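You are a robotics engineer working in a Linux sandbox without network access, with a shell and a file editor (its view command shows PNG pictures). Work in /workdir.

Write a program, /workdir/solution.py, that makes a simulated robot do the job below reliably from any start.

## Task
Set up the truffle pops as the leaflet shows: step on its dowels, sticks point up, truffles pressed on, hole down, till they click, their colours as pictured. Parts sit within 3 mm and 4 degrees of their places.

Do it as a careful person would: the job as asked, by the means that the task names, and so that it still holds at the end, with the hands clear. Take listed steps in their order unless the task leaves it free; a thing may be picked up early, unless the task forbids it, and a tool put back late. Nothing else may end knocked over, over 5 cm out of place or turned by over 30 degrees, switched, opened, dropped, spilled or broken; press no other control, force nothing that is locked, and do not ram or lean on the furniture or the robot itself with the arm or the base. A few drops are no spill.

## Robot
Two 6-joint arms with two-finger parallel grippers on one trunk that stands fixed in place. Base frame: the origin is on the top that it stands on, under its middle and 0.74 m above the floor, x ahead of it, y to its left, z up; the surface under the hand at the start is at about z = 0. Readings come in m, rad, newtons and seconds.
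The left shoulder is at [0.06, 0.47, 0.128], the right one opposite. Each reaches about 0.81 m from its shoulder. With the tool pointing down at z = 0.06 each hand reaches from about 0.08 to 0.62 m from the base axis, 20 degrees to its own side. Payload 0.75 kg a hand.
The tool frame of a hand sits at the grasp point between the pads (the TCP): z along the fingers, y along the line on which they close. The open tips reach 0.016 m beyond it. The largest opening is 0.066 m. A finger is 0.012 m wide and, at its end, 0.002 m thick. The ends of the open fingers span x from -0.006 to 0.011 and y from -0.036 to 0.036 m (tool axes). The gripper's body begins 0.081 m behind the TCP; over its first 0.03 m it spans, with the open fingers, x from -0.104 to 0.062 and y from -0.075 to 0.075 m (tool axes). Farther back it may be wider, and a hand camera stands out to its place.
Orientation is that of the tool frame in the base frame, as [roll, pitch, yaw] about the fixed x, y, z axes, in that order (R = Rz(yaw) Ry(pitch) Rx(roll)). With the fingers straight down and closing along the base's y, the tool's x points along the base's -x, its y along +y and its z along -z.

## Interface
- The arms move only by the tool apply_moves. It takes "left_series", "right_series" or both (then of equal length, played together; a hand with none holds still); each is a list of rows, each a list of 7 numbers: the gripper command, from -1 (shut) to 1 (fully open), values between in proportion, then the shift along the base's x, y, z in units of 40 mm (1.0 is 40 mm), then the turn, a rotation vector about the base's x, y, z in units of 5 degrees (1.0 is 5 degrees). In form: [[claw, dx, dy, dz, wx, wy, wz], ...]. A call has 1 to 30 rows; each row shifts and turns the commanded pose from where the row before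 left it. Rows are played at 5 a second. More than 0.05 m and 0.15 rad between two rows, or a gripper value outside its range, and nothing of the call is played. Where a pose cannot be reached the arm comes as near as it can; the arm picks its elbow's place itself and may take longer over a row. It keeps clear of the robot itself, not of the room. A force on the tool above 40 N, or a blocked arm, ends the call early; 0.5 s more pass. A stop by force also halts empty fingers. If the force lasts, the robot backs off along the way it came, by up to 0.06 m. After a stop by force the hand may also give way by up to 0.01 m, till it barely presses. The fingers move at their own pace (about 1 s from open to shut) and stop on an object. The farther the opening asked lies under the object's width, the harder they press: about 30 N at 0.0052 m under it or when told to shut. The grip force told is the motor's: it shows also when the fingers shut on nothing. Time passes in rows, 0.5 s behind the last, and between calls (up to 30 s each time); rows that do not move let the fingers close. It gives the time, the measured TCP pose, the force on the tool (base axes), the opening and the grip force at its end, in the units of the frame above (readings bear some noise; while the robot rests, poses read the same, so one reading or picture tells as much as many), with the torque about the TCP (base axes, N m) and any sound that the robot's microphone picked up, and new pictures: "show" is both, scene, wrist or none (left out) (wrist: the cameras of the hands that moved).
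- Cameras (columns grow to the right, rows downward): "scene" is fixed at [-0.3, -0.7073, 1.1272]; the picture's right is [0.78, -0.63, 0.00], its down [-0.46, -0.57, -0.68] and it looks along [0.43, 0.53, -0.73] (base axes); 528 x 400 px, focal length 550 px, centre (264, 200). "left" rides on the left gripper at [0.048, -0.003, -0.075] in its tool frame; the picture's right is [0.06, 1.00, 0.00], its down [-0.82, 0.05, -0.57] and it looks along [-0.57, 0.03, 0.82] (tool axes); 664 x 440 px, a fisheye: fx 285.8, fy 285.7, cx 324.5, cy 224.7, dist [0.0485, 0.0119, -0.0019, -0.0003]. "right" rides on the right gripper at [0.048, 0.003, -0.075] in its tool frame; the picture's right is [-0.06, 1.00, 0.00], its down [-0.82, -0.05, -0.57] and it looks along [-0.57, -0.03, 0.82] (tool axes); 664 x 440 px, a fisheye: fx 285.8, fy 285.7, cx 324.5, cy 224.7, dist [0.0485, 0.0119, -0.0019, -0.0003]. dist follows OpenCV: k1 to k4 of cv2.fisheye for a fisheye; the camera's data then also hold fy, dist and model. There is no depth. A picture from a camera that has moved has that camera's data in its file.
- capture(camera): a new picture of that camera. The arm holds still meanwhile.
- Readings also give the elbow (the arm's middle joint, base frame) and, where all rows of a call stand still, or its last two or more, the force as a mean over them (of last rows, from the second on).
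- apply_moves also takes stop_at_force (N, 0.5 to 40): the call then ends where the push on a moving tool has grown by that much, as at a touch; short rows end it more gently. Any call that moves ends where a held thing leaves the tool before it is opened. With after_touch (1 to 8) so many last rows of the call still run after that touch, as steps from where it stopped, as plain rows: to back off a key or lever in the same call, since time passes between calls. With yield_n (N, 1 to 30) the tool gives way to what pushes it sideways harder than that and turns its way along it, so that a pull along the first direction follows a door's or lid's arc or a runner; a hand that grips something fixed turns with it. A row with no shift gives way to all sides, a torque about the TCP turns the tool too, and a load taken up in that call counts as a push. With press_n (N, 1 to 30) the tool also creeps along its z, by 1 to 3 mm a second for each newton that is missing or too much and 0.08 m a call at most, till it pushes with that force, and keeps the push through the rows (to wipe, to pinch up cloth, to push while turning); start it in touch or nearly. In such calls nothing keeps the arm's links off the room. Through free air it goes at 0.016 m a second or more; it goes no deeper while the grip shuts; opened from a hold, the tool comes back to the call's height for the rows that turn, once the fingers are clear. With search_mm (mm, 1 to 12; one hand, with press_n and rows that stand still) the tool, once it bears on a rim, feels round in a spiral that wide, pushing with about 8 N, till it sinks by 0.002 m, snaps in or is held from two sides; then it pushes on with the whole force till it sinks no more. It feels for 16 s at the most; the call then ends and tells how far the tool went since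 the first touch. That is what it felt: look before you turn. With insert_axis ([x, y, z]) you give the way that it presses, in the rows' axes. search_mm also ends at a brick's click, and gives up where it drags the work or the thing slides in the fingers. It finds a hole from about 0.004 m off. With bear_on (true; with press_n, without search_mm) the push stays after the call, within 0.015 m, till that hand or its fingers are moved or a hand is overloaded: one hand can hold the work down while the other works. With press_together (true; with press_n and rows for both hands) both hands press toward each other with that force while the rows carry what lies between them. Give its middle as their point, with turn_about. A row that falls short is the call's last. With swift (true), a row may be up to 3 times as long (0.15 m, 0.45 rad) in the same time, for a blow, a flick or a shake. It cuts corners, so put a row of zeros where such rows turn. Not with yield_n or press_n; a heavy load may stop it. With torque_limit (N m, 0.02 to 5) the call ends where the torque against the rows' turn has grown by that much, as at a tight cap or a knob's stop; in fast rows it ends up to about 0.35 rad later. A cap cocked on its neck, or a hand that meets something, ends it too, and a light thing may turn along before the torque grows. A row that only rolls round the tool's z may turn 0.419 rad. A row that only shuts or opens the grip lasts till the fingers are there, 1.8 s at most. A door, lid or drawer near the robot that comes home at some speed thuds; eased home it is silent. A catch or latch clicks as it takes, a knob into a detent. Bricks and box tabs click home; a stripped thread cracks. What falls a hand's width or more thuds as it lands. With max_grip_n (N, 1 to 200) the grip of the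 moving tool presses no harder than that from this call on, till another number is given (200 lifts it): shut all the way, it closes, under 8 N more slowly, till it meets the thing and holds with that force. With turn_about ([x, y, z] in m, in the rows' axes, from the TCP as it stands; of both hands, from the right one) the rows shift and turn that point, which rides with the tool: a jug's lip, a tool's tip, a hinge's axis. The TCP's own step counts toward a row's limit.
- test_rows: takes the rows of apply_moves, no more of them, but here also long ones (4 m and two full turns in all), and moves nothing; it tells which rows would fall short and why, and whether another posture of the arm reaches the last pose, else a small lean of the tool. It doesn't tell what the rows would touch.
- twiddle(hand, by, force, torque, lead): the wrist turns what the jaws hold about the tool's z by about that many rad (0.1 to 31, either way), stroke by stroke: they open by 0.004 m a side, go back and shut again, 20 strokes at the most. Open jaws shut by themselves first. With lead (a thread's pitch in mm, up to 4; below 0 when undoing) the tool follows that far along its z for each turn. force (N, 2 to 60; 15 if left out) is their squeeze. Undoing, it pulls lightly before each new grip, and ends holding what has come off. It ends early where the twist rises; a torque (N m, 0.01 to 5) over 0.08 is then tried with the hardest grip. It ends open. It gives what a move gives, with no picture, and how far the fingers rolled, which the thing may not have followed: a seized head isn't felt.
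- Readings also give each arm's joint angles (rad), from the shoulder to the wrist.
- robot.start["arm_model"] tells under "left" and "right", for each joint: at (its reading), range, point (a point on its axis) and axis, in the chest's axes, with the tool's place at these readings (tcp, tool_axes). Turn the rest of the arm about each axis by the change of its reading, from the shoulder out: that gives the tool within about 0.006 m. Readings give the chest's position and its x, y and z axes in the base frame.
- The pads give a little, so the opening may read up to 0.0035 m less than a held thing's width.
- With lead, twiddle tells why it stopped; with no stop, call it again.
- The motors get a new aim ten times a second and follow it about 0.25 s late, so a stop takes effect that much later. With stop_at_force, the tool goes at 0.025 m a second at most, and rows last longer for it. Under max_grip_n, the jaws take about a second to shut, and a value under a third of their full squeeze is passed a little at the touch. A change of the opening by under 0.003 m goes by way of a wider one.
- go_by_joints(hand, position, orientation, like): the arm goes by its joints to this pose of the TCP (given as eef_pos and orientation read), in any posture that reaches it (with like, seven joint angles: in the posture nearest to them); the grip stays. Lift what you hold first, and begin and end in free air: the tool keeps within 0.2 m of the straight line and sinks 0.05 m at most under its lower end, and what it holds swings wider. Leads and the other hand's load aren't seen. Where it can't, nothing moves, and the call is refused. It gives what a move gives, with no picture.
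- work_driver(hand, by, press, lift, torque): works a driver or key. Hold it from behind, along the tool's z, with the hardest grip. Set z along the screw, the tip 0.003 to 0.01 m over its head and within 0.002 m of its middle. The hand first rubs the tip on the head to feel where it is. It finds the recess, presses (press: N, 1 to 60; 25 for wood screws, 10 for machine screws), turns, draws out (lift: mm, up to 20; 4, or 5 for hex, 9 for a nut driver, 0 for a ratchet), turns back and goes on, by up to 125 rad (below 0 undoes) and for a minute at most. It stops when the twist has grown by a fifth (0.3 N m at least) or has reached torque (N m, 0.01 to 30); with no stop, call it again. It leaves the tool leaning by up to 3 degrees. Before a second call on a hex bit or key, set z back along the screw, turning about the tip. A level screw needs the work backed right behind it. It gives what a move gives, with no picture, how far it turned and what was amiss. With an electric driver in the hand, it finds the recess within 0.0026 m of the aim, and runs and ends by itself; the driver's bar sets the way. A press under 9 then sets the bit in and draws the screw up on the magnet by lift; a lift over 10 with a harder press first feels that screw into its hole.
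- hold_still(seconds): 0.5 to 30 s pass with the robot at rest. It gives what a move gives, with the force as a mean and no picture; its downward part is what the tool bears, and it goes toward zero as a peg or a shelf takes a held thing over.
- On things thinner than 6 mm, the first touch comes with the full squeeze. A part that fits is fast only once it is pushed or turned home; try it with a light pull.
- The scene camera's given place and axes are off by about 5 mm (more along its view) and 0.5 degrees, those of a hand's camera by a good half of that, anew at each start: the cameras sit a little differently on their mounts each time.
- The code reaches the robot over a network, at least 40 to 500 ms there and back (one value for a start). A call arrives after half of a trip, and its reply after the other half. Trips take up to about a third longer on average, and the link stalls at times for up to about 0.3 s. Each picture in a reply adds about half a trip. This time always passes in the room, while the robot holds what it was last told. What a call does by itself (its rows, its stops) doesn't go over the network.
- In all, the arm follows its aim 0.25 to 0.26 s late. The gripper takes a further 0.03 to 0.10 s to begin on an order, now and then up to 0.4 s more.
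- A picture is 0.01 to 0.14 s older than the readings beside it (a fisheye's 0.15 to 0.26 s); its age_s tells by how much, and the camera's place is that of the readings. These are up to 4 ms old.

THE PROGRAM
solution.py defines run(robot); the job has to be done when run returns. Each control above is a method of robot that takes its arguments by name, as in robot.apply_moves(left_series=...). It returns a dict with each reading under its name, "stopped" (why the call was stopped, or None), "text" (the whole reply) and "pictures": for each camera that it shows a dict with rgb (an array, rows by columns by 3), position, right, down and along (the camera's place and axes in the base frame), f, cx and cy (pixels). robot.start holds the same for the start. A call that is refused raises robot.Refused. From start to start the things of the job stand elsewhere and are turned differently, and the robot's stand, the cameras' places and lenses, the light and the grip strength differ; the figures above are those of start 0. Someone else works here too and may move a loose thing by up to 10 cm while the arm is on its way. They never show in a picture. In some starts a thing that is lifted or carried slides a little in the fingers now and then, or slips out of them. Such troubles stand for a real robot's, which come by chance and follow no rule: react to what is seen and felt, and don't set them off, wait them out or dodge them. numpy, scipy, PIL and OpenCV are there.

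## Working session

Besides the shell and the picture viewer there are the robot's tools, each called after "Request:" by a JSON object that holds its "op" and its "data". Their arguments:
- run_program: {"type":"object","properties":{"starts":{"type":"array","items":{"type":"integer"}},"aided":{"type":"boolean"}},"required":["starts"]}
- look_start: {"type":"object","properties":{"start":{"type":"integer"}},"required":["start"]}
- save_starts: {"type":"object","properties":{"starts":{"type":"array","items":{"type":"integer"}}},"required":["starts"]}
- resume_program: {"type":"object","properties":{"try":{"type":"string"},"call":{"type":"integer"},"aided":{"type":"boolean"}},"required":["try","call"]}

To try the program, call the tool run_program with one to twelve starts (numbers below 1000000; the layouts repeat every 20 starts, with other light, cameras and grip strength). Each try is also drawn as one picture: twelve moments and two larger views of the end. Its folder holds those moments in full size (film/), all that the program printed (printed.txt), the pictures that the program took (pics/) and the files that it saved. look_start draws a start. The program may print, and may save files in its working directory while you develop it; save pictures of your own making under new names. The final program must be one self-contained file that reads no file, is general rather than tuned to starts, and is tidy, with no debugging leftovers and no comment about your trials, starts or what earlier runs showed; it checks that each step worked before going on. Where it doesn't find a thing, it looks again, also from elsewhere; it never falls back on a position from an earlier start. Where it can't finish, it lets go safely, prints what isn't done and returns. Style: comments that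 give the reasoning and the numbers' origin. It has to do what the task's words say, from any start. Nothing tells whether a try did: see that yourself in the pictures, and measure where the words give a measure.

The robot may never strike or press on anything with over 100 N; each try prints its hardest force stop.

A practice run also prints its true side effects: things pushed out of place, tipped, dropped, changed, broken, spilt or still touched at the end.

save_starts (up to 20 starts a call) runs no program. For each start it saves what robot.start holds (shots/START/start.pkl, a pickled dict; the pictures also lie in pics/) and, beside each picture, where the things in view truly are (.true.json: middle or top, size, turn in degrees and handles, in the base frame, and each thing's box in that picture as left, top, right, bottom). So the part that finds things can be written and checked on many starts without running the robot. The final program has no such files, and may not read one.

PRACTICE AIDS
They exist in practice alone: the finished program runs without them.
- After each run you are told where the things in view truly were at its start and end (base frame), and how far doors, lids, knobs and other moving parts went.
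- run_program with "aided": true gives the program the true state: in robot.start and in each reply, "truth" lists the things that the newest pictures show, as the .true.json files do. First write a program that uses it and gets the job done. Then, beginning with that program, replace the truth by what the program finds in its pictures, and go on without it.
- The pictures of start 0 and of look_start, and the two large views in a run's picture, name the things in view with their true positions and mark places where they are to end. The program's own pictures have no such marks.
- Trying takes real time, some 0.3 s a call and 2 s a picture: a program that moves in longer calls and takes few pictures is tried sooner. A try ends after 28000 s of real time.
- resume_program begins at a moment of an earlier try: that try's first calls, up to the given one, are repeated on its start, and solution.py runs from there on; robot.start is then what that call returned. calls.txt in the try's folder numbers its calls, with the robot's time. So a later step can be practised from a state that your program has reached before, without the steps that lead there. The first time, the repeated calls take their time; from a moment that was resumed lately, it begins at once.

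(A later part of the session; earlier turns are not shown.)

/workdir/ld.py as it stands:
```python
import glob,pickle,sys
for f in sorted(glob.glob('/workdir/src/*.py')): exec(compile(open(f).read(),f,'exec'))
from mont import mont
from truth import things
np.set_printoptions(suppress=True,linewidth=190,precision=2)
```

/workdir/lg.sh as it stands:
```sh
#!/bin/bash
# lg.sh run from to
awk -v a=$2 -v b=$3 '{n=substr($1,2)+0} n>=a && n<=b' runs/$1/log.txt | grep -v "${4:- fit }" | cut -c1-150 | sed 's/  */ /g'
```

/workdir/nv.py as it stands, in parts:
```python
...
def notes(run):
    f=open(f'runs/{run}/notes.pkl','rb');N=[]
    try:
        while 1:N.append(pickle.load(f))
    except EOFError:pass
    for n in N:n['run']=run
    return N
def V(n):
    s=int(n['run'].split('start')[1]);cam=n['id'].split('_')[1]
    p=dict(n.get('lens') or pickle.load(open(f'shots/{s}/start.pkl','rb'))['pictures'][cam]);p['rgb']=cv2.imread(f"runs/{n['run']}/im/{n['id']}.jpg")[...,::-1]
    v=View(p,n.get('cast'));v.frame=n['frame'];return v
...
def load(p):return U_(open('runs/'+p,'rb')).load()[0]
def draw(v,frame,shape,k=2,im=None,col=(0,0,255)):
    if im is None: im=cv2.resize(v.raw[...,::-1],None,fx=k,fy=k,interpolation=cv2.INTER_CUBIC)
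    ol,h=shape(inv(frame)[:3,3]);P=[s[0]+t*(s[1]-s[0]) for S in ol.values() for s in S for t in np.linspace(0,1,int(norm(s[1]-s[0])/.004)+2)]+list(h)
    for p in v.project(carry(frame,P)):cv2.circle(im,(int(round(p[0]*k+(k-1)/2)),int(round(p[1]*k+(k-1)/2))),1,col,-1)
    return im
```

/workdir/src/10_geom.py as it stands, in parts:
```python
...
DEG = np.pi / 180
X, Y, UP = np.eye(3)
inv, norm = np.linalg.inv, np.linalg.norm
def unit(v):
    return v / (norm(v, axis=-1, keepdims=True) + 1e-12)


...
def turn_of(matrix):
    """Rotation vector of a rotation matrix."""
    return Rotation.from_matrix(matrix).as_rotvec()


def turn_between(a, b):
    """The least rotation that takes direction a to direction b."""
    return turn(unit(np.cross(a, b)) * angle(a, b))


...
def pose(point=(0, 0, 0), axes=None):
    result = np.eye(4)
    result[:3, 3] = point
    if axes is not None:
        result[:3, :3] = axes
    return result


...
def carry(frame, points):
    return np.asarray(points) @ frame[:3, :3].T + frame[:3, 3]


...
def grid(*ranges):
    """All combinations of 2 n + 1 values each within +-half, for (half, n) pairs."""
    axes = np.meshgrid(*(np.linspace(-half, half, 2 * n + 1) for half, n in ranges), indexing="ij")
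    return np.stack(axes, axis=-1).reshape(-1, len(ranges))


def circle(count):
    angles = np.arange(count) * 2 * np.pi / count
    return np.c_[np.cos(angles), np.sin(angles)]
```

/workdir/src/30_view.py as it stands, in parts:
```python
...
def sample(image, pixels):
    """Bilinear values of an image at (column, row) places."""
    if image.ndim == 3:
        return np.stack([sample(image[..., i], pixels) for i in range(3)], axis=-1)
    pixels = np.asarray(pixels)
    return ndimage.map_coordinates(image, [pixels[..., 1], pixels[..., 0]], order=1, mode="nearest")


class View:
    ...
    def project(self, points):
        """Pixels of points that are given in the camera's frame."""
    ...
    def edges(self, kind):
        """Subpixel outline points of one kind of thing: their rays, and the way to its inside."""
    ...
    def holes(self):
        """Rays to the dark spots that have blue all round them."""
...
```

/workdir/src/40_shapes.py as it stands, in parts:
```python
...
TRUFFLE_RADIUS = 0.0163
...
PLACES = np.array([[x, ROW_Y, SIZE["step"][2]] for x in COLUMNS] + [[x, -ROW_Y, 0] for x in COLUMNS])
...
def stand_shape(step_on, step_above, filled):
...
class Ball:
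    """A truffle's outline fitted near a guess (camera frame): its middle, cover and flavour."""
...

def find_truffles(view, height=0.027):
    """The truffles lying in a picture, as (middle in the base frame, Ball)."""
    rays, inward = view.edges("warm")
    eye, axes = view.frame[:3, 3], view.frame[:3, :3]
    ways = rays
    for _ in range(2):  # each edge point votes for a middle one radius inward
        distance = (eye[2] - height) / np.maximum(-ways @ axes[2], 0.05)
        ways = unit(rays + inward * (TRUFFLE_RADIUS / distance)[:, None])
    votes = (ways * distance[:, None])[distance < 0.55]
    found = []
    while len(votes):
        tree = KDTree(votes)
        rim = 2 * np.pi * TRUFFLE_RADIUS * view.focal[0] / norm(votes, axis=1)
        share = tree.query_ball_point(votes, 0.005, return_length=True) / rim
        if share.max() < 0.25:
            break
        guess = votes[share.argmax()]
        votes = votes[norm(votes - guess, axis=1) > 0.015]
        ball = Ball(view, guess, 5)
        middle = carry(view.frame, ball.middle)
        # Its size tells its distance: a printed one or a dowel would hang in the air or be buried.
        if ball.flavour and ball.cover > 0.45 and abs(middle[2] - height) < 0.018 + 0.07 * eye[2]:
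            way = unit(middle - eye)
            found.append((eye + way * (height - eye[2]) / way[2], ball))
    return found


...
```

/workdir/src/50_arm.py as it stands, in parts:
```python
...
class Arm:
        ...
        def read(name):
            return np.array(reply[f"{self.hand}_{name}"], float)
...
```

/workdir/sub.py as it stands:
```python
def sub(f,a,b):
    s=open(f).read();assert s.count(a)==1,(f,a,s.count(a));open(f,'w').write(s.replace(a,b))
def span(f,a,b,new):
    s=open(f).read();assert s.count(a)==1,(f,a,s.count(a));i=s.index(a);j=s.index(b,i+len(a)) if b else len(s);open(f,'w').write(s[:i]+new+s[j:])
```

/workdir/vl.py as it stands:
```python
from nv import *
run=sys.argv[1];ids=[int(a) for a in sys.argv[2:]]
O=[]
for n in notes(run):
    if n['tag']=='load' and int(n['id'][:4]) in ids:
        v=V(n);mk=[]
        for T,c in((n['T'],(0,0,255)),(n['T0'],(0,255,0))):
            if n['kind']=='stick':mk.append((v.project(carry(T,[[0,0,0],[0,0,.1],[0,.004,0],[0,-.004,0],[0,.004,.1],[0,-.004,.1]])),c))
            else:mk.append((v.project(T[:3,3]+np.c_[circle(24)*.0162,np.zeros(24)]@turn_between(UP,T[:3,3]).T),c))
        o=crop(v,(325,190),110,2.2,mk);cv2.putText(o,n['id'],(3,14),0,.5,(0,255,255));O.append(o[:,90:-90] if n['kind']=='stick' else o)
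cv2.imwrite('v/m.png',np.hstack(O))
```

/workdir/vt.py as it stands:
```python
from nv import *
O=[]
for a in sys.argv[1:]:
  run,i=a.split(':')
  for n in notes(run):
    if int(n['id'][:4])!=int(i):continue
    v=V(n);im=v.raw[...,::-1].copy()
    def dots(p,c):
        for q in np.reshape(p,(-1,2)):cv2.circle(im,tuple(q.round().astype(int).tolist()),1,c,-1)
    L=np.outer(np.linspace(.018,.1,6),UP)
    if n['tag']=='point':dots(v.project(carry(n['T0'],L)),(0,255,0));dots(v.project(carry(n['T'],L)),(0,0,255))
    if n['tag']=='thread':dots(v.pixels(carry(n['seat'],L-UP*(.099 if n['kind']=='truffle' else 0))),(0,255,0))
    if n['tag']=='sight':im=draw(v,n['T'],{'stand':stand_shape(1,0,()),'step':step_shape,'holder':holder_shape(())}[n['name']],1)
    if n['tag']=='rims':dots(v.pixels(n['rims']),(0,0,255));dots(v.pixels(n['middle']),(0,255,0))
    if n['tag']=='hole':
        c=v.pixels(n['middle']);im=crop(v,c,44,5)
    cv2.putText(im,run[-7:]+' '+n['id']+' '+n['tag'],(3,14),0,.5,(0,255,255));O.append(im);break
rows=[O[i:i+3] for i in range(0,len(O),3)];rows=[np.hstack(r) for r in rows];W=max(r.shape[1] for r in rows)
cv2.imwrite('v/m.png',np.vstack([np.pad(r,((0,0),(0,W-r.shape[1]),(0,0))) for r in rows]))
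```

View /workdir/v/m.png

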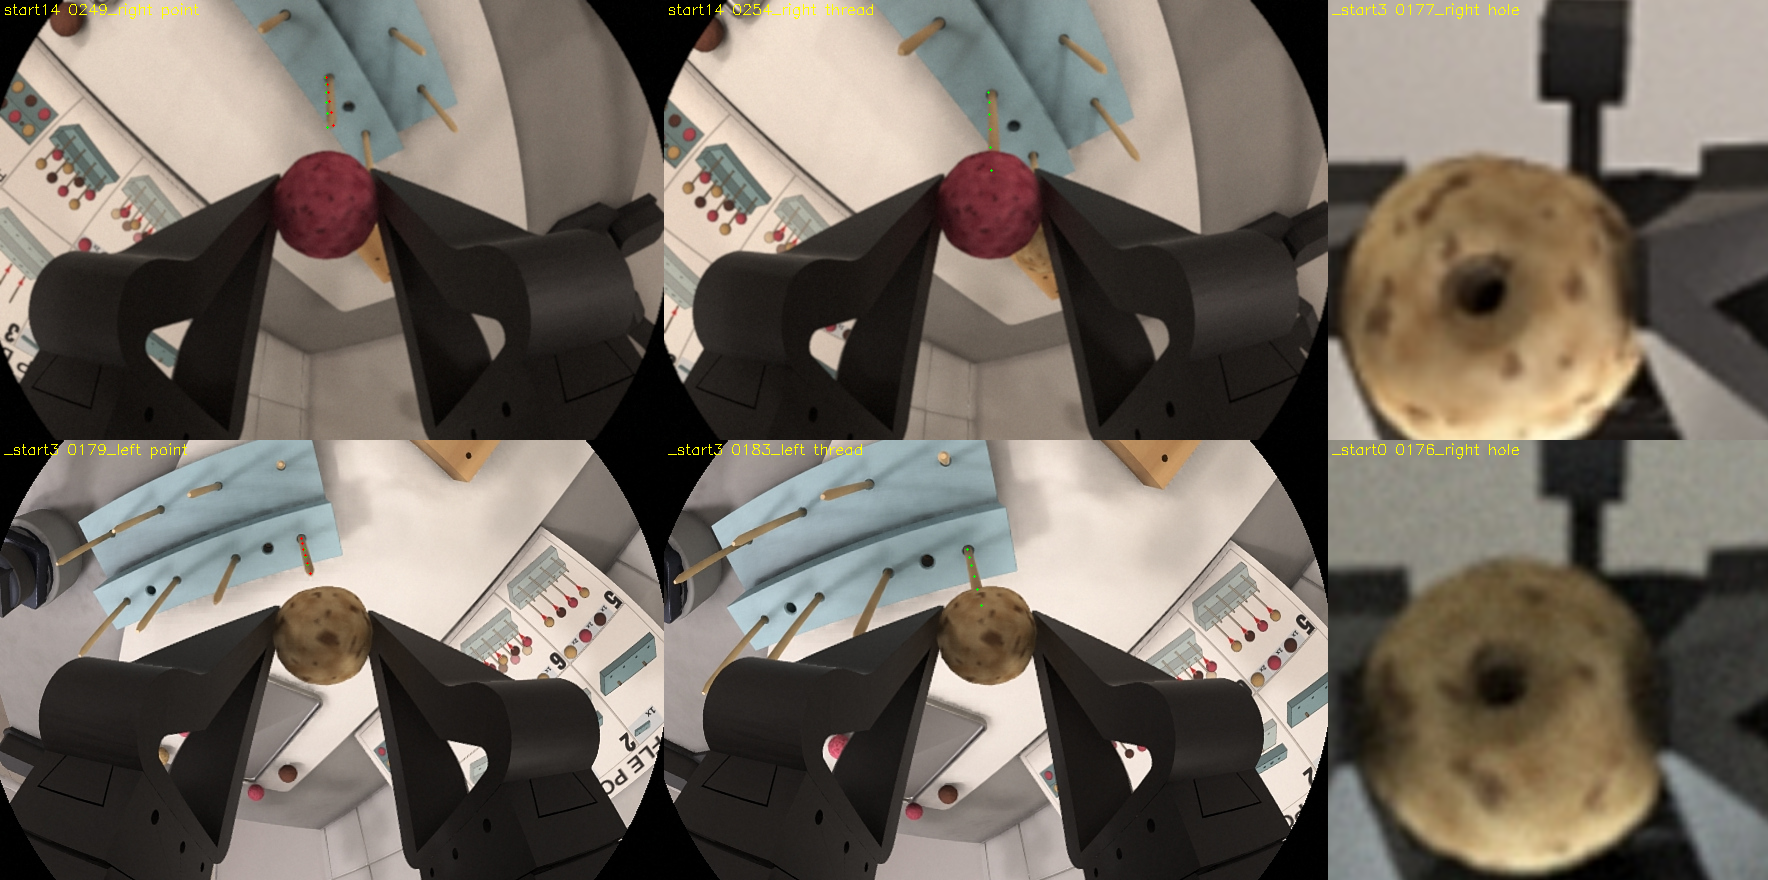

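```bash
cd /workdir && cat > st.py <<'E'
import sys,re,glob
for f in sorted(glob.glob(f'runs/{sys.argv[1]}_start*/log.txt')):
    o=[];cur=None
    for l in open(f):
        n=l[1:l.index(' ')]
        if 'TRUFFLE' in l: cur=[n+' '+' '.join(w[:4] for w in l.split()[3:] if w not in('->','lean'))];o.append(cur)
        if cur is None:continue
        if 'hole off' in l:cur.append('off'+re.sub(r' +',' ',l[l.index('off')+3:l.index('tilt')]))
        if 'load moved' in l:cur.append('MV'+re.sub(r' +',' ',re.findall(r'\[.*?\]',l)[1]))
        if ' over ' in l:cur.append('%.0f/%s'%(float(re.findall(r'\[(.*?)\]',l)[1].split()[2]),(re.findall(r'tilt(\d+)',l) or '?')[0]))
        for k in('snap','MISSED','LAY','SETBACK','laid'):
            if k in l:cur.append(k)
    print(f)
    for c in o:print('  ',' '.join(c)[:170])
E
python3 st.py 013
```

```text
runs/013_start0/log.txt
   168 left almo 0 12 off [ 1.9 0.6 -0.4]  MV[-2.3 -0.2 6. ] 8/11 -0/11 -1/11 -1/11 -1/13 -1/13 -0/16 -1/11 SETBACK off [13. -0.3 -3. ]  SETBACK MV[-1.2 -0.3 0.8] off [ 2.1 
runs/013_start1/log.txt
   195 righ almo 0 20 off [ 0.8 -0.6 -0.3]  9/3 snap 1/3
   214 righ rasp 1 12 MV[ 4.5 -0.4 -3.4] off [-0.5 -0.5 0.1]  9/1 snap 1/1
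   233 righ coco 2 5 off [ 0.2 2.2 -0. ]  7/2 snap 0/1
   252 righ almo 3 -36 MV[12.9 -1.9 9.3] off [-0.1 9.4 -3.9]  LAY laid
   274 left almo 3 46 off [ 5.4 -0.1 4.2]  LAY MV[-0.5 0.2 -1.2] laid
   300 righ almo 3 5 off [-3.9 2.6 0.4]  9/2 snap 2/2
   320 righ rasp 4 12 off [ 0.2 1.3 -0. ]  9/1 snap -1/0
   339 righ coco 5 20 off [ 0.5 2.2 -0.2]  9/2 snap -0/1
   358 righ almo 6 20 LAY laid
   385 left almo 6 -36 off [-7.7 29.3 -3.7]  LAY laid
   417 righ almo 6 -25 off [ 8.1 4.1 -3.1]  7/? snap 0/?
   438 righ rasp 7 12 off [-2. -0.2 0.4]  7/2 snap 0/2
runs/013_start10/log.txt
   181 righ almo 3 12 off [-2.3 -2.7 0.5]  9/? snap 1/?
   202 righ coco 2 12 off [-1.7 -1.5 0.4]  8/2 snap 1/2
   226 left rasp 1 5 MV[-1.7 0. 0.5] off [ 3.8 -4.4 -0.3]  11/6 1/6 0/6 snap 1/4
   251 righ almo 0 5 MV[-0.8 0.1 1.6] off [-3. -2.2 0.3]  7/4 snap 2/4
   275 righ rasp 7 5 off [-1.2 -1.7 0.1]  12/2 snap 3/3
   299 righ almo 6 20 SETBACK
   310 righ almo 6 20 SETBACK MV[ 1.2 -0.8 -0.8] off [-2.8 -1.9 1. ]  LAY laid
   336 righ rasp 4 5 MV[ 0.5 -0. -1.3] off [ -22.1 -103.8 1.2]  LAY laid
   365 righ rasp 4 -36 off [14.9 -2. -6.9]  8/2 snap -0/2
   387 righ coco 5 20 off [-0.4 -1.2 0.1]  8/1 snap -0/1
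   408 righ almo 6 12 off [-1.8 -1.3 0.4]  9/2 snap 2/2
runs/013_start14/log.txt
   214 left almo 0 28 off [-1.3 -0.2 0.7]  9/1 snap 1/2
   238 righ rasp 1 12 off [ 0.1 -2. -0. ]  9/2 6/1 MV[-0.7 -0.5 1.1] 2/27 0/33 3/21 -6/30 4/7 -7/19 SETBACK off [ -0.3 -18.1 -0. ]  LAY MV[ 0.3 -0. 4.6] laid
   282 righ rasp 1 12 off [ 0.3 -0.8 -0.1]  6/2 -0/1 -2/1 -7/4 0/7 -7/11 -0/13 -12/3 SETBACK MV[-0.6 -0.2 1.9] off [ 1.8 -0.2 -0.3]  9/2 -6/2 1/2 -4/4 2/8 -8/10 1/14 -12/3 S
runs/013_start2/log.txt
   180 left almo 3 20 off [ 1. -1.7 -0.4]  8/? snap 1/?
   201 righ coco 2 20 off [ 1.7 -0.9 -0.6]  9/2 snap 2/1
   226 left rasp 1 5 MV[ 1. 0.1 -1.1] off [ 1.6 -1.6 -0.1]  8/4 snap 1/4
   248 righ almo 0 5 MV[-1.2 0.1 3.5] off [-0.4 -2.7 0. ]  9/8 snap 2/7
   269 righ rasp 7 5 MV[-0.6 -0.6 -1.1] off [-2.7 -8.7 0.3]  LAY laid
   292 left rasp 7 5 off [ 0.4 0.1 -0. ]  MV[-1.6 -0.2 3.4] 12/16 2/12 1/10 -0/9 snap -0/3
   318 righ almo 6 28 off [ 17.5 -152.8 -9.2]  LAY laid
   342 left almo 6 20 off [-0.5 -2.6 0.2]  8/4 snap 0/4
   365 righ coco 5 20 off [ 1.2 -12.1 -0.5]  8/1 1/1 snap -0/2
   386 righ rasp 4 20 SETBACK
   400 righ rasp 4 -25 off [-1.4 -1.5 -2.3]  LAY laid
   423 left rasp 4 28 off [ 3.1 7.7 -2.8]  LAY laid
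   448 righ rasp 4 20 off [15.3 -0.8 -5.1]  15/16 MISSED 14/16 MISSED 11/17 -0/17 -0/16 -1/9 1/17 snap -0/3
runs/013_start3/log.txt
   168 left almo 0 5 off [ 7.3 -2.4 -0.7]  8/? 0/? 0/? -0/? -0/? -0/? 1/? 0/? SETBACK snap LAY laid
   219 left almo 0 -36 LAY laid
   249 left almo 0 -25 MV[-0.8 0.2 1.8] LAY laid
   275 left almo 0 -25 MV[-1.7 0.1 0.6] LAY laid
   301 left almo 0 -25 LAY laid
   327 left almo 0 -25 LAY laid
   353 left almo 0 -25 off [ 62.8 -47.9 -106.3]  LAY laid
   377 left almo 0 -36 MV[-2.4 0.2 7.2] LAY laid
   404 left almo 0 -36 LAY laid
   433 left almo 0 -25 LAY laid
   461 left almo 0 -36 LAY laid
   489 left almo 0 -25 MV[ 1.2 0.1 -0. ] LAY laid
   515 left almo 0 -25 LAY MV[2.4 0. 0. ] laid
   541 left almo 0 -36 LAY laid
   569 left almo 0 -36 LAY laid
   596 left almo 0 -25 off [112. -87.7 -66.3]  LAY laid
   618 left almo 0 -36 off [ 0.5 -7.4 -0.3]  SETBACK off [ 0.8 -1. -0.4]  SETBACK off [-0.1 -0.1 0. ]  SETBACK off [-0.6 0.6 0.3]  SETBACK off [-0.1 0.2 0. ]  SETBACK
runs/013_start7/log.txt
   305 righ almo 3 5 SETBACK off [-0.3 -1. 0. ]  LAY laid
   331 righ almo 3 5 off [-2.3 -0.5 0.2]  10/3 snap 1/2
   352 righ coco 2 5 off [ 0.6 0.4 -0.1]  9/1 snap 2/1
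   373 righ rasp 1 12 off [-2. -0.4 0.4]  9/2 snap 2/3
   392 righ almo 0 5 off [-0.9 -1.9 0.1]  8/2 snap 3/3
   414 righ rasp 7 5 SETBACK SETBACK SETBACK SETBACK
runs/013_start9/log.txt
   178 righ almo 0 28 off [-0.4 -2.6 0.2]  MV[-1.3 0.2 0.8] 8/? snap 0/?
   202 righ rasp 1 12 off [-1.7 -3.2 0.4]  7/5 snap 3/5
   222 righ coco 2 12 off [ 1.1 -0.3 -0.2]  9/1 snap 2/1
   241 righ almo 3 20 off [ 1. -0.9 -0.4]  8/2 snap 1/3
   260 righ rasp 4 5 off [-0.5 -0.5 0. ]  LAY laid
   282 left rasp 4 20 MV[-3.1 -0.2 1.5] off [ 0.9 -3. -0.3]  8/3 snap 0/2
   304 righ coco 5 5 MV[-0.5 0.1 4. ] off [-0.9 -2.6 0.1]  LAY laid
   326 left coco 5 20 off [-0.7 -1.4 0.3]  8/1 snap 1/2
   351 righ almo 6 5 off [-0.9 -2.5 0.1]  LAY laid
   374 left almo 6 20 SETBACK MV[-0.5 1.1 2.4] off [-0.4 -1. 0.1]  LAY laid SETBACK
   426 left almo 6 20 off [-1.3 0.4 0.5]  MV[ 0.3 -0.1 2.4] 13/21 MISSED 8/23 -3/23 -7/23 -5/17 -4/29 -6/11 -1/34 -9/22 SETBACK off [ 1.2 21.2 -1.2]  LAY laid
   486 left almo 6 20 off [-0.5 -1.1 0.2]  SETBACK off [ 0.5 -0.9 -0.2]  SETBACK off [ 0.6 1.2 -0.2]  SETBACK
```

```bash
cd /workdir
python3 - <<'E'
from sub import *
sub('src/40_shapes.py','''def find_truffles(view''','''class Skin:
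    """The flecks on the near side of a held truffle, which tell how it turns in the fingers."""

    CELLS = 45  # to a radius: about the picture's own grain

    def __init__(self, view, middle):
        self.axes = turn_between(UP, middle)
        flat = grid((1, self.CELLS), (1, self.CELLS)).reshape(2 * self.CELLS + 1, -1, 2)
        self.ways = np.dstack([flat, -np.sqrt(np.maximum(1 - np.sum(flat ** 2, axis=2), 0))])
        pixels = view.project(middle + TRUFFLE_RADIUS * self.ways @ self.axes.T)
        inside = 1.0 * (norm(flat, axis=2) < 0.86)
        light = np.log(sample(view.rgb[..., :2].sum(axis=2), pixels) + 10) * inside

        def blurred(image, by):
            return cv2.GaussianBlur(image, (0, 0), by) / (cv2.GaussianBlur(inside, (0, 0), by) + 1e-6) * inside

        flecks = blurred(light, 1.1) - blurred(light, 3.5)  # without the grain and the shading
        self.flecks = np.tanh(flecks / (4 * np.median(np.abs(flecks[inside > 0]))))

    def turn_to(self, later):
        """The rotation in the camera's frame that gives the later skin, or None if none does."""
        near = self.ways[..., 2] < -0.6
        best = np.eye(3)
        for half, count, spacing in ((36, 12, 13), (3, 6, 3)):
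            ways, flecks = self.ways[near][::spacing], self.flecks[near][::spacing]
            tried = Rotation.from_rotvec(grid((half, count), (half, count), (half, count // 2)) * DEG).as_matrix() @ best
            cells = np.rint((tried[:, :2] @ ways.T + 1) * self.CELLS).astype(int)
            seen = later.flecks[cells[:, 0], cells[:, 1]]
            match = unit(seen) @ unit(flecks)
            best = tried[match.argmax()]
        self.match = match.max()  #DEV
        return later.axes @ best @ self.axes.T if match.max() > 0.45 else None


def find_truffles(view''')
E
cat > sk.py <<'E'
from nv import *
import time,os,re
O=[]
for s in (0,1,2,3,7,9,10,14):
    run=f'013_start{s}';N=notes(run);j=load(run+'/ck/'+sorted(os.listdir('runs/'+run+'/ck'))[1]);last=None;log=open(f'runs/{run}/log.txt').read();o=[]
    for n in N:
        if n['tag']=='hole':last=n
        if n['tag']=='thread' and n['kind']=='truffle':
            hand=n['id'][5:];a=j.arms[hand=='right'];k=int(last['id'][:4])
            while not os.path.exists(f'runs/{run}/im/{k:04d}_{hand}.jpg'):k-=1
            S=[]
            for i in (f'{k:04d}_{hand}',n['id']):
                v=V({**n,'id':i});g=carry(inv(n['frame']),n['T'][:3,3]);b=max((Ball(v,g,r) for r in(12,45)),key=lambda b:b.cover);S.append(Skin(v,b.middle))
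            t=time.time();R=S[0].turn_to(S[1]);t=time.time()-t
            tilt=re.search(r'\[%d \d+\] +over.*'%(int(n['id'][:4])+1),log);tilt=re.findall(r'tilt(\d+)',tilt[0]) if tilt else 0
            o.append(f"{n['id'][:4]}{(b.flavour or '?')[0]} {S[0].match:.2f} "+(str((a.mount[:3,:3]@turn_of(R)/DEG).round().astype(int).tolist()) if R is not None else 'None')+f"/{(tilt or '?')[0]}")
            if len(o)<4:O.append(np.vstack([x.flecks for x in S]))
    print(s,' | '.join(o),round(t,2))
cv2.imwrite('v/m.png',np.hstack(O[:18])*120+128)
E
python3 sk.py
```

```text
0 0183a 0.62 [14, 2, 7]/11 0.21
1 0208a 0.82 [-1, 1, 1]/3 | 0227r 0.69 [-1, 0, 0]/1 | 0246c 0.38 None/2 | 0314a 0.72 [0, 0, 1]/2 | 0333r 0.77 [0, 0, 0]/1 | 0352c 0.35 None/2 | 0432a 0.83 [0, 0, 0]/? | 0451r 0.76 [1, 0, 0]/2 0.1
2 0193a 0.84 [0, 0, 0]/? | 0218c 0.48 [1, 0, -1]/2 | 0240r 0.82 [0, 0, 0]/4 | 0263a 0.80 [3, 1, 0]/8 | 0307r 0.84 [-1, 0, -1]/16 | 0356a 0.78 [0, 0, 1]/4 | 0379c 0.43 None/1 | 0464r 0.86 [1, 0, -1]/16 | 0468r 0.78 [1, 13, 1]/16 | 0474r 0.77 [1, 13, 1]/17 0.11
3 0183a 0.88 [0, 0, 0]/? 0.1
7 0346a 0.82 [0, 0, 0]/3 | 0367c 0.53 [0, 0, 0]/1 | 0386r 0.85 [0, 0, 0]/2 | 0408a 0.82 [0, 0, 0]/2 0.1
9 0196a 0.81 [-4, 0, -4]/? | 0216r 0.74 [-2, 2, 1]/5 | 0235c 0.42 None/1 | 0254a 0.82 [-1, 1, -1]/2 | 0296r 0.82 [0, 0, 0]/3 | 0343c 0.39 None/1 | 0443a 0.64 [0, 0, -5]/21 | 0450a 0.65 [-2, 23, -5]/23 0.1
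10 0196a 0.83 [1, 0, 0]/? | 0218c 0.45 None/2 | 0241r 0.77 [0, 0, 0]/6 | 0269a 0.76 [0, 1, 1]/4 | 0293r 0.73 [0, 1, 0]/2 | 0381r 0.78 [0, 0, 0]/2 | 0402c 0.34 None/1 | 0425a 0.81 [0, 1, 1]/2 0.08
14 0230a 0.83 [0, 0, 0]/1 | 0254r 0.76 [-1, 0, -1]/2 | 0294r 0.79 [-1, 0, -1]/2 | 0319r 0.75 [-1, 0, -2]/2 | 0341r 0.79 [-1, 1, -1]/1 | 0365r 0.78 [-1, 0, -1]/1 0.09[ WARN:0@9.230] global loadsave.cpp:1063 imwrite_ Unsupported depth image for selected encoder is fallbacked to CV_8U.
```

View /workdir/v/m.png

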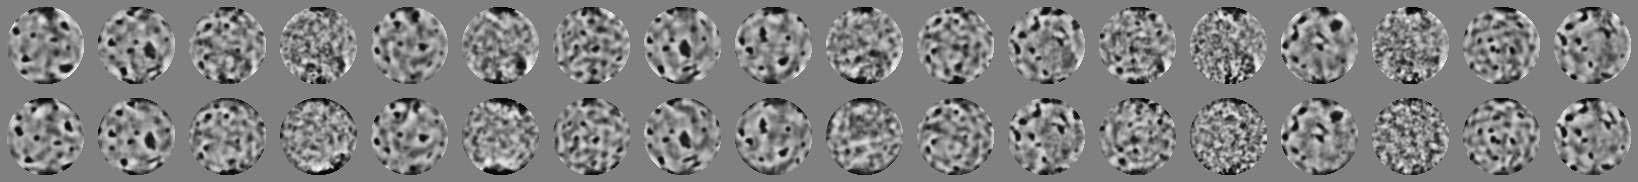

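```bash
cd /workdir && cat > vs.py <<'E'
from nv import *
O=[]
for a in sys.argv[1:]:
  run,i,p=a.split(':')
  for n in notes(run):
    if int(n['id'][:4])==int(i) and n['tag']=='point':
        v=V(n);T=n['T0']@pose(UP*.018-PLACES[int(p)]);k=3
        im=cv2.resize(v.raw[...,::-1],None,fx=k,fy=k,interpolation=cv2.INTER_CUBIC)
        for q in v.project(v.edges('blue')[0]):cv2.circle(im,tuple((q*k+1).round().astype(int).tolist()),0,(0,255,255),-1)
        for q in v.project(v.holes()):cv2.circle(im,tuple((q*k+1).round().astype(int).tolist()),4,(0,255,0),1)
        O.append(draw(v,T,stand_shape(1,0,range(8)),k,im)[:700,600:1500])
cv2.imwrite('v/m.png',np.hstack(O))
E
python3 vs.py 013_start14:249:1 013_start9:436:6; ./lg.sh 013_start9 436 444 xxx | grep fit; ./lg.sh 013_start14 226 249 xxx | grep -E "fit|POP"
```

```text
[436 1056] fit l stand e443 h1 s2.1 [-0.7 1.6 -1.6] [ 0.3 0.6 -0.3]
[438 1059] fit l stand e417 h1 s2.2 [ 0.3 0.6 -1.4] [-0.2 0. -0.3]
[439 1061] fit l stand e486 h1 s1.1 [ 0.4 -0.1 -0.3] [-0. 0.1 0.2]
[440 1063] fit l stand e485 h1 s1.8 [-0.5 -0.7 -0.7] [-0.2 0.2 0.2]
[441 1065] fit l stand e488 h1 s1.2 [ 0.5 0.7 -0.2] [ 0. 0. -0.]
[442 1067] fit l stand e462 h1 s0.6 [ 0.1 -0.3 -0.2] [-0.1 0. 0. ]
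[443 1069] fit l stand e521 h1 s0.7 [ 0.4 -0. -0.2] [-0. -0. 0.1]
[444 1070] fit l stand e529 h1 s2.8 [ 1.1 -1.7 -2.2] [-0.8 -0.1 0.1]
[226 525] fit l stand e368 h1 s0.9 [-0.1 -1.3 -0.3] [-0.5 0.3 0.2]
[228 528] fit l stand e384 h1 s1.5 [-0.1 -0.2 -1.5] [-0.2 0.1 0.1]
[229 530] fit l stand e377 h1 s0.8 [ 0.2 -0.4 -0.3] [-0.2 0. -0. ]
[230 532] fit l stand e371 h1 s0.4 [0. 0.2 0.1] [-0. 0. 0.]
[231 534] fit l stand e395 h1 s0.6 [-0.1 0.1 -0.5] [0. 0. 0.]
[232 536] fit l stand e382 h1 s1.3 [ 0.6 -0.1 1.1] [-0.4 -0.1 -0. ]
[235 541] fit l stand e328 h1 s0.4 [ 0. -0. 0.3] [ 0.2 -0. 0.2]
[235 541] POP 0 TRUE d[ 2. -1.1 -0.5] z0.151 yaw-162.0 tilt2
[249 583] fit r stand e408 h0 s4.1 [ 1.7 -0. 5.4] [0.1 0.2 0.3]
```

View /workdir/v/m.png

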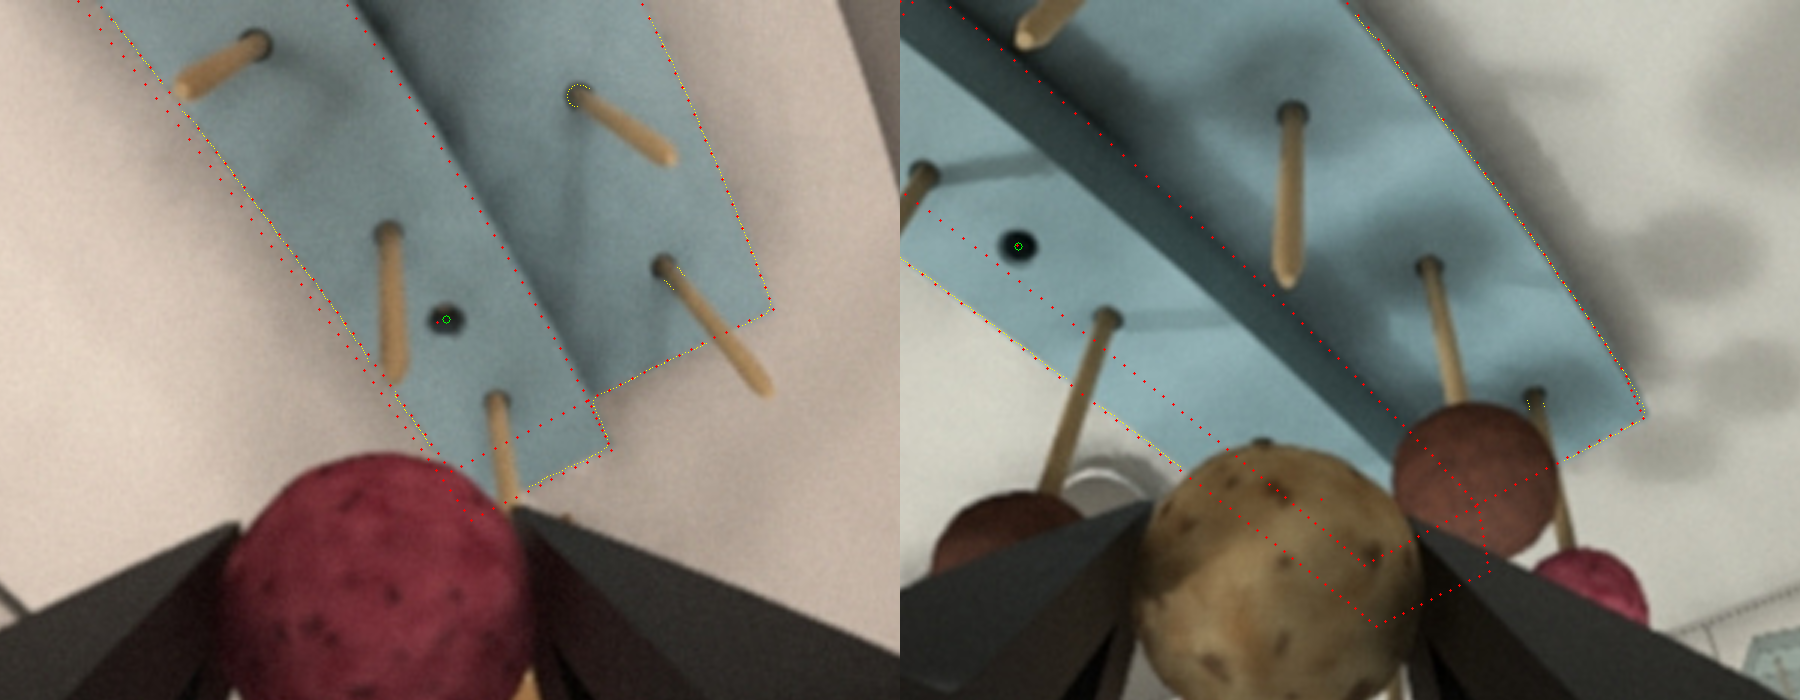

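```bash
cd /workdir && wc -l src/*.py dev.py && cat src/10_geom.py src/20_chain.py
```

```text
  102 src/10_geom.py
   58 src/20_chain.py
  238 src/30_view.py
  294 src/40_shapes.py
  239 src/50_arm.py
   84 src/60_room.py
  290 src/70_bench.py
  131 src/80_handling.py
  409 src/90_job.py
   63 dev.py
 1908 total
import itertools

import cv2
import numpy as np
from scipy import ndimage
from scipy.spatial import KDTree
from scipy.spatial.transform import Rotation

# ---------------------------------------------------------------------------
# Geometry. Lengths are in m and poses are 4 x 4 matrices.
# ---------------------------------------------------------------------------

DEG = np.pi / 180
X, Y, UP = np.eye(3)
inv, norm = np.linalg.inv, np.linalg.norm


def unit(v):
    return v / (norm(v, axis=-1, keepdims=True) + 1e-12)


def turn(vector):
    """Rotation matrix of a rotation vector."""
    return cv2.Rodrigues(np.asarray(vector, float))[0]


def turn_of(matrix):
    """Rotation vector of a rotation matrix."""
    return Rotation.from_matrix(matrix).as_rotvec()


def turn_between(a, b):
    """The least rotation that takes direction a to direction b."""
    return turn(unit(np.cross(a, b)) * angle(a, b))


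def angle(a, b):
    return np.arctan2(norm(np.cross(a, b), axis=-1), np.sum(a * b, axis=-1))


def pose(point=(0, 0, 0), axes=None):
    result = np.eye(4)
    result[:3, 3] = point
    if axes is not None:
        result[:3, :3] = axes
    return result


def nudge(six):
    """The pose made of a shift and a rotation vector."""
    return pose(six[:3], turn(six[3:]))


def nudge_of(frame):
    return np.r_[frame[:3, 3], turn_of(frame[:3, :3])]


def carry(frame, points):
    return np.asarray(points) @ frame[:3, :3].T + frame[:3, 3]


def raised(frame, height):
    return pose(UP * height) @ frame


def at_height(frame, z):
    return raised(frame, z - frame[2, 3])


def heading(vector):
    return np.arctan2(vector[1], vector[0])


def level(azimuth):
    return np.array([np.cos(azimuth), np.sin(azimuth), 0.0])


def tool_axes(azimuth, lean):
    """Fingers down, then swung by `lean` toward `azimuth`; they close along a level line."""
    return turn(UP * azimuth) @ turn(Y * (np.pi - lean))


def axes_along(z):
    """Axes with this z; their x stands square on Y where it can."""
    x = unit(np.cross(Y if abs(z[1]) < 0.9 else UP, z))
    return np.c_[x, np.cross(z, x), z]


def spun(by):
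    return pose(axes=turn(UP * by))


def grid(*ranges):
    """All combinations of 2 n + 1 values each within +-half, for (half, n) pairs."""
    axes = np.meshgrid(*(np.linspace(-half, half, 2 * n + 1) for half, n in ranges), indexing="ij")
    return np.stack(axes, axis=-1).reshape(-1, len(ranges))


def circle(count):
    angles = np.arange(count) * 2 * np.pi / count
    return np.c_[np.cos(angles), np.sin(angles)]


# ---------------------------------------------------------------------------
# An arm's joints
# ---------------------------------------------------------------------------


class Chain:
    """Waist, shoulder, elbow and a three-joint wrist, with the lengths of the arm model."""

    FLANGE = turn(Y * np.pi / 2)  # the fingers point along the last link

    def __init__(self, model, chest):
        points = np.array(model["point"]) + chest
        self.shoulder = points[1]
        self.upper, self.fore = norm(points[3] - points[1]), norm(points[5] - points[3])
        self.hand = norm(np.add(model["tcp"], chest) - points[5])

    def forward(self, joints):
        """The tool's pose, and its shift and turn for each rad of each joint."""
        axes, point, hinges, places = np.eye(3), self.shoulder, [], []
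        links = (0, self.upper, self.fore, 0, 0, self.hand)
        for value, hinge, link in zip(joints, (UP, Y, Y, X, Y, X), links):
            hinges.append(axes @ hinge)
            places.append(point)
            axes = axes @ turn(hinge * value)
            point = point + axes[:, 0] * link
        jacobian = np.c_[np.cross(hinges, point - np.array(places)), hinges].T
        return pose(point, axes @ self.FLANGE), jacobian

    def to_wrist(self, tool):
        return tool[:3, 3] - self.hand * tool[:3, 2] - self.shoulder

    def joints(self, tool):
        """The joint angles for a pose, elbow up and wrist bent downward."""
        wrist = self.to_wrist(tool)
        cosine = (wrist @ wrist - self.upper ** 2 - self.fore ** 2) / (2 * self.upper * self.fore)
        waist, elbow = heading(wrist), np.arccos(np.clip(cosine, -1, 1))
        lift = -np.arctan2(wrist[2], norm(wrist[:2]))
        lift -= np.arctan2(self.fore * np.sin(elbow), self.upper + self.fore * np.cos(elbow))
        rest = (turn(UP * waist) @ turn(Y * (lift + elbow))).T @ tool[:3, :3] @ self.FLANGE.T
        return np.array([waist, lift, elbow, np.arctan2(rest[1, 0], -rest[2, 0]),
                         np.arccos(np.clip(rest[0, 0], -1, 1)), np.arctan2(rest[0, 1], rest[0, 2])])

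    def swing(self, start, end):
        """Poses some 3 cm apart on the way between two, when each joint turns evenly."""
        first, last = self.joints(start), self.joints(end)
        count = int(np.abs((last - first) / [0.06, 0.06, 0.08, 0.1, 0.1, 0.1]).max()) + 2
        return [self.forward(joints)[0] for joints in np.linspace(first, last, count)]

    def spare(self, tool):
        """How far a pose lies inside the arm's range, in m; a joint's rad counts as 0.1 m.

        A straight elbow or wrist is left out too: there a tiny shift needs a big joint move.
        """
        _, _, elbow, roll, bend, spin = self.joints(tool)
        stretch = self.upper + self.fore - 0.012 - norm(self.to_wrist(tool))
        return min(stretch, 0.1 * min(2.6 - elbow, 1.7 - abs(roll), bend - 0.3, 2.12 - bend, 2.9 - abs(spin)))
```

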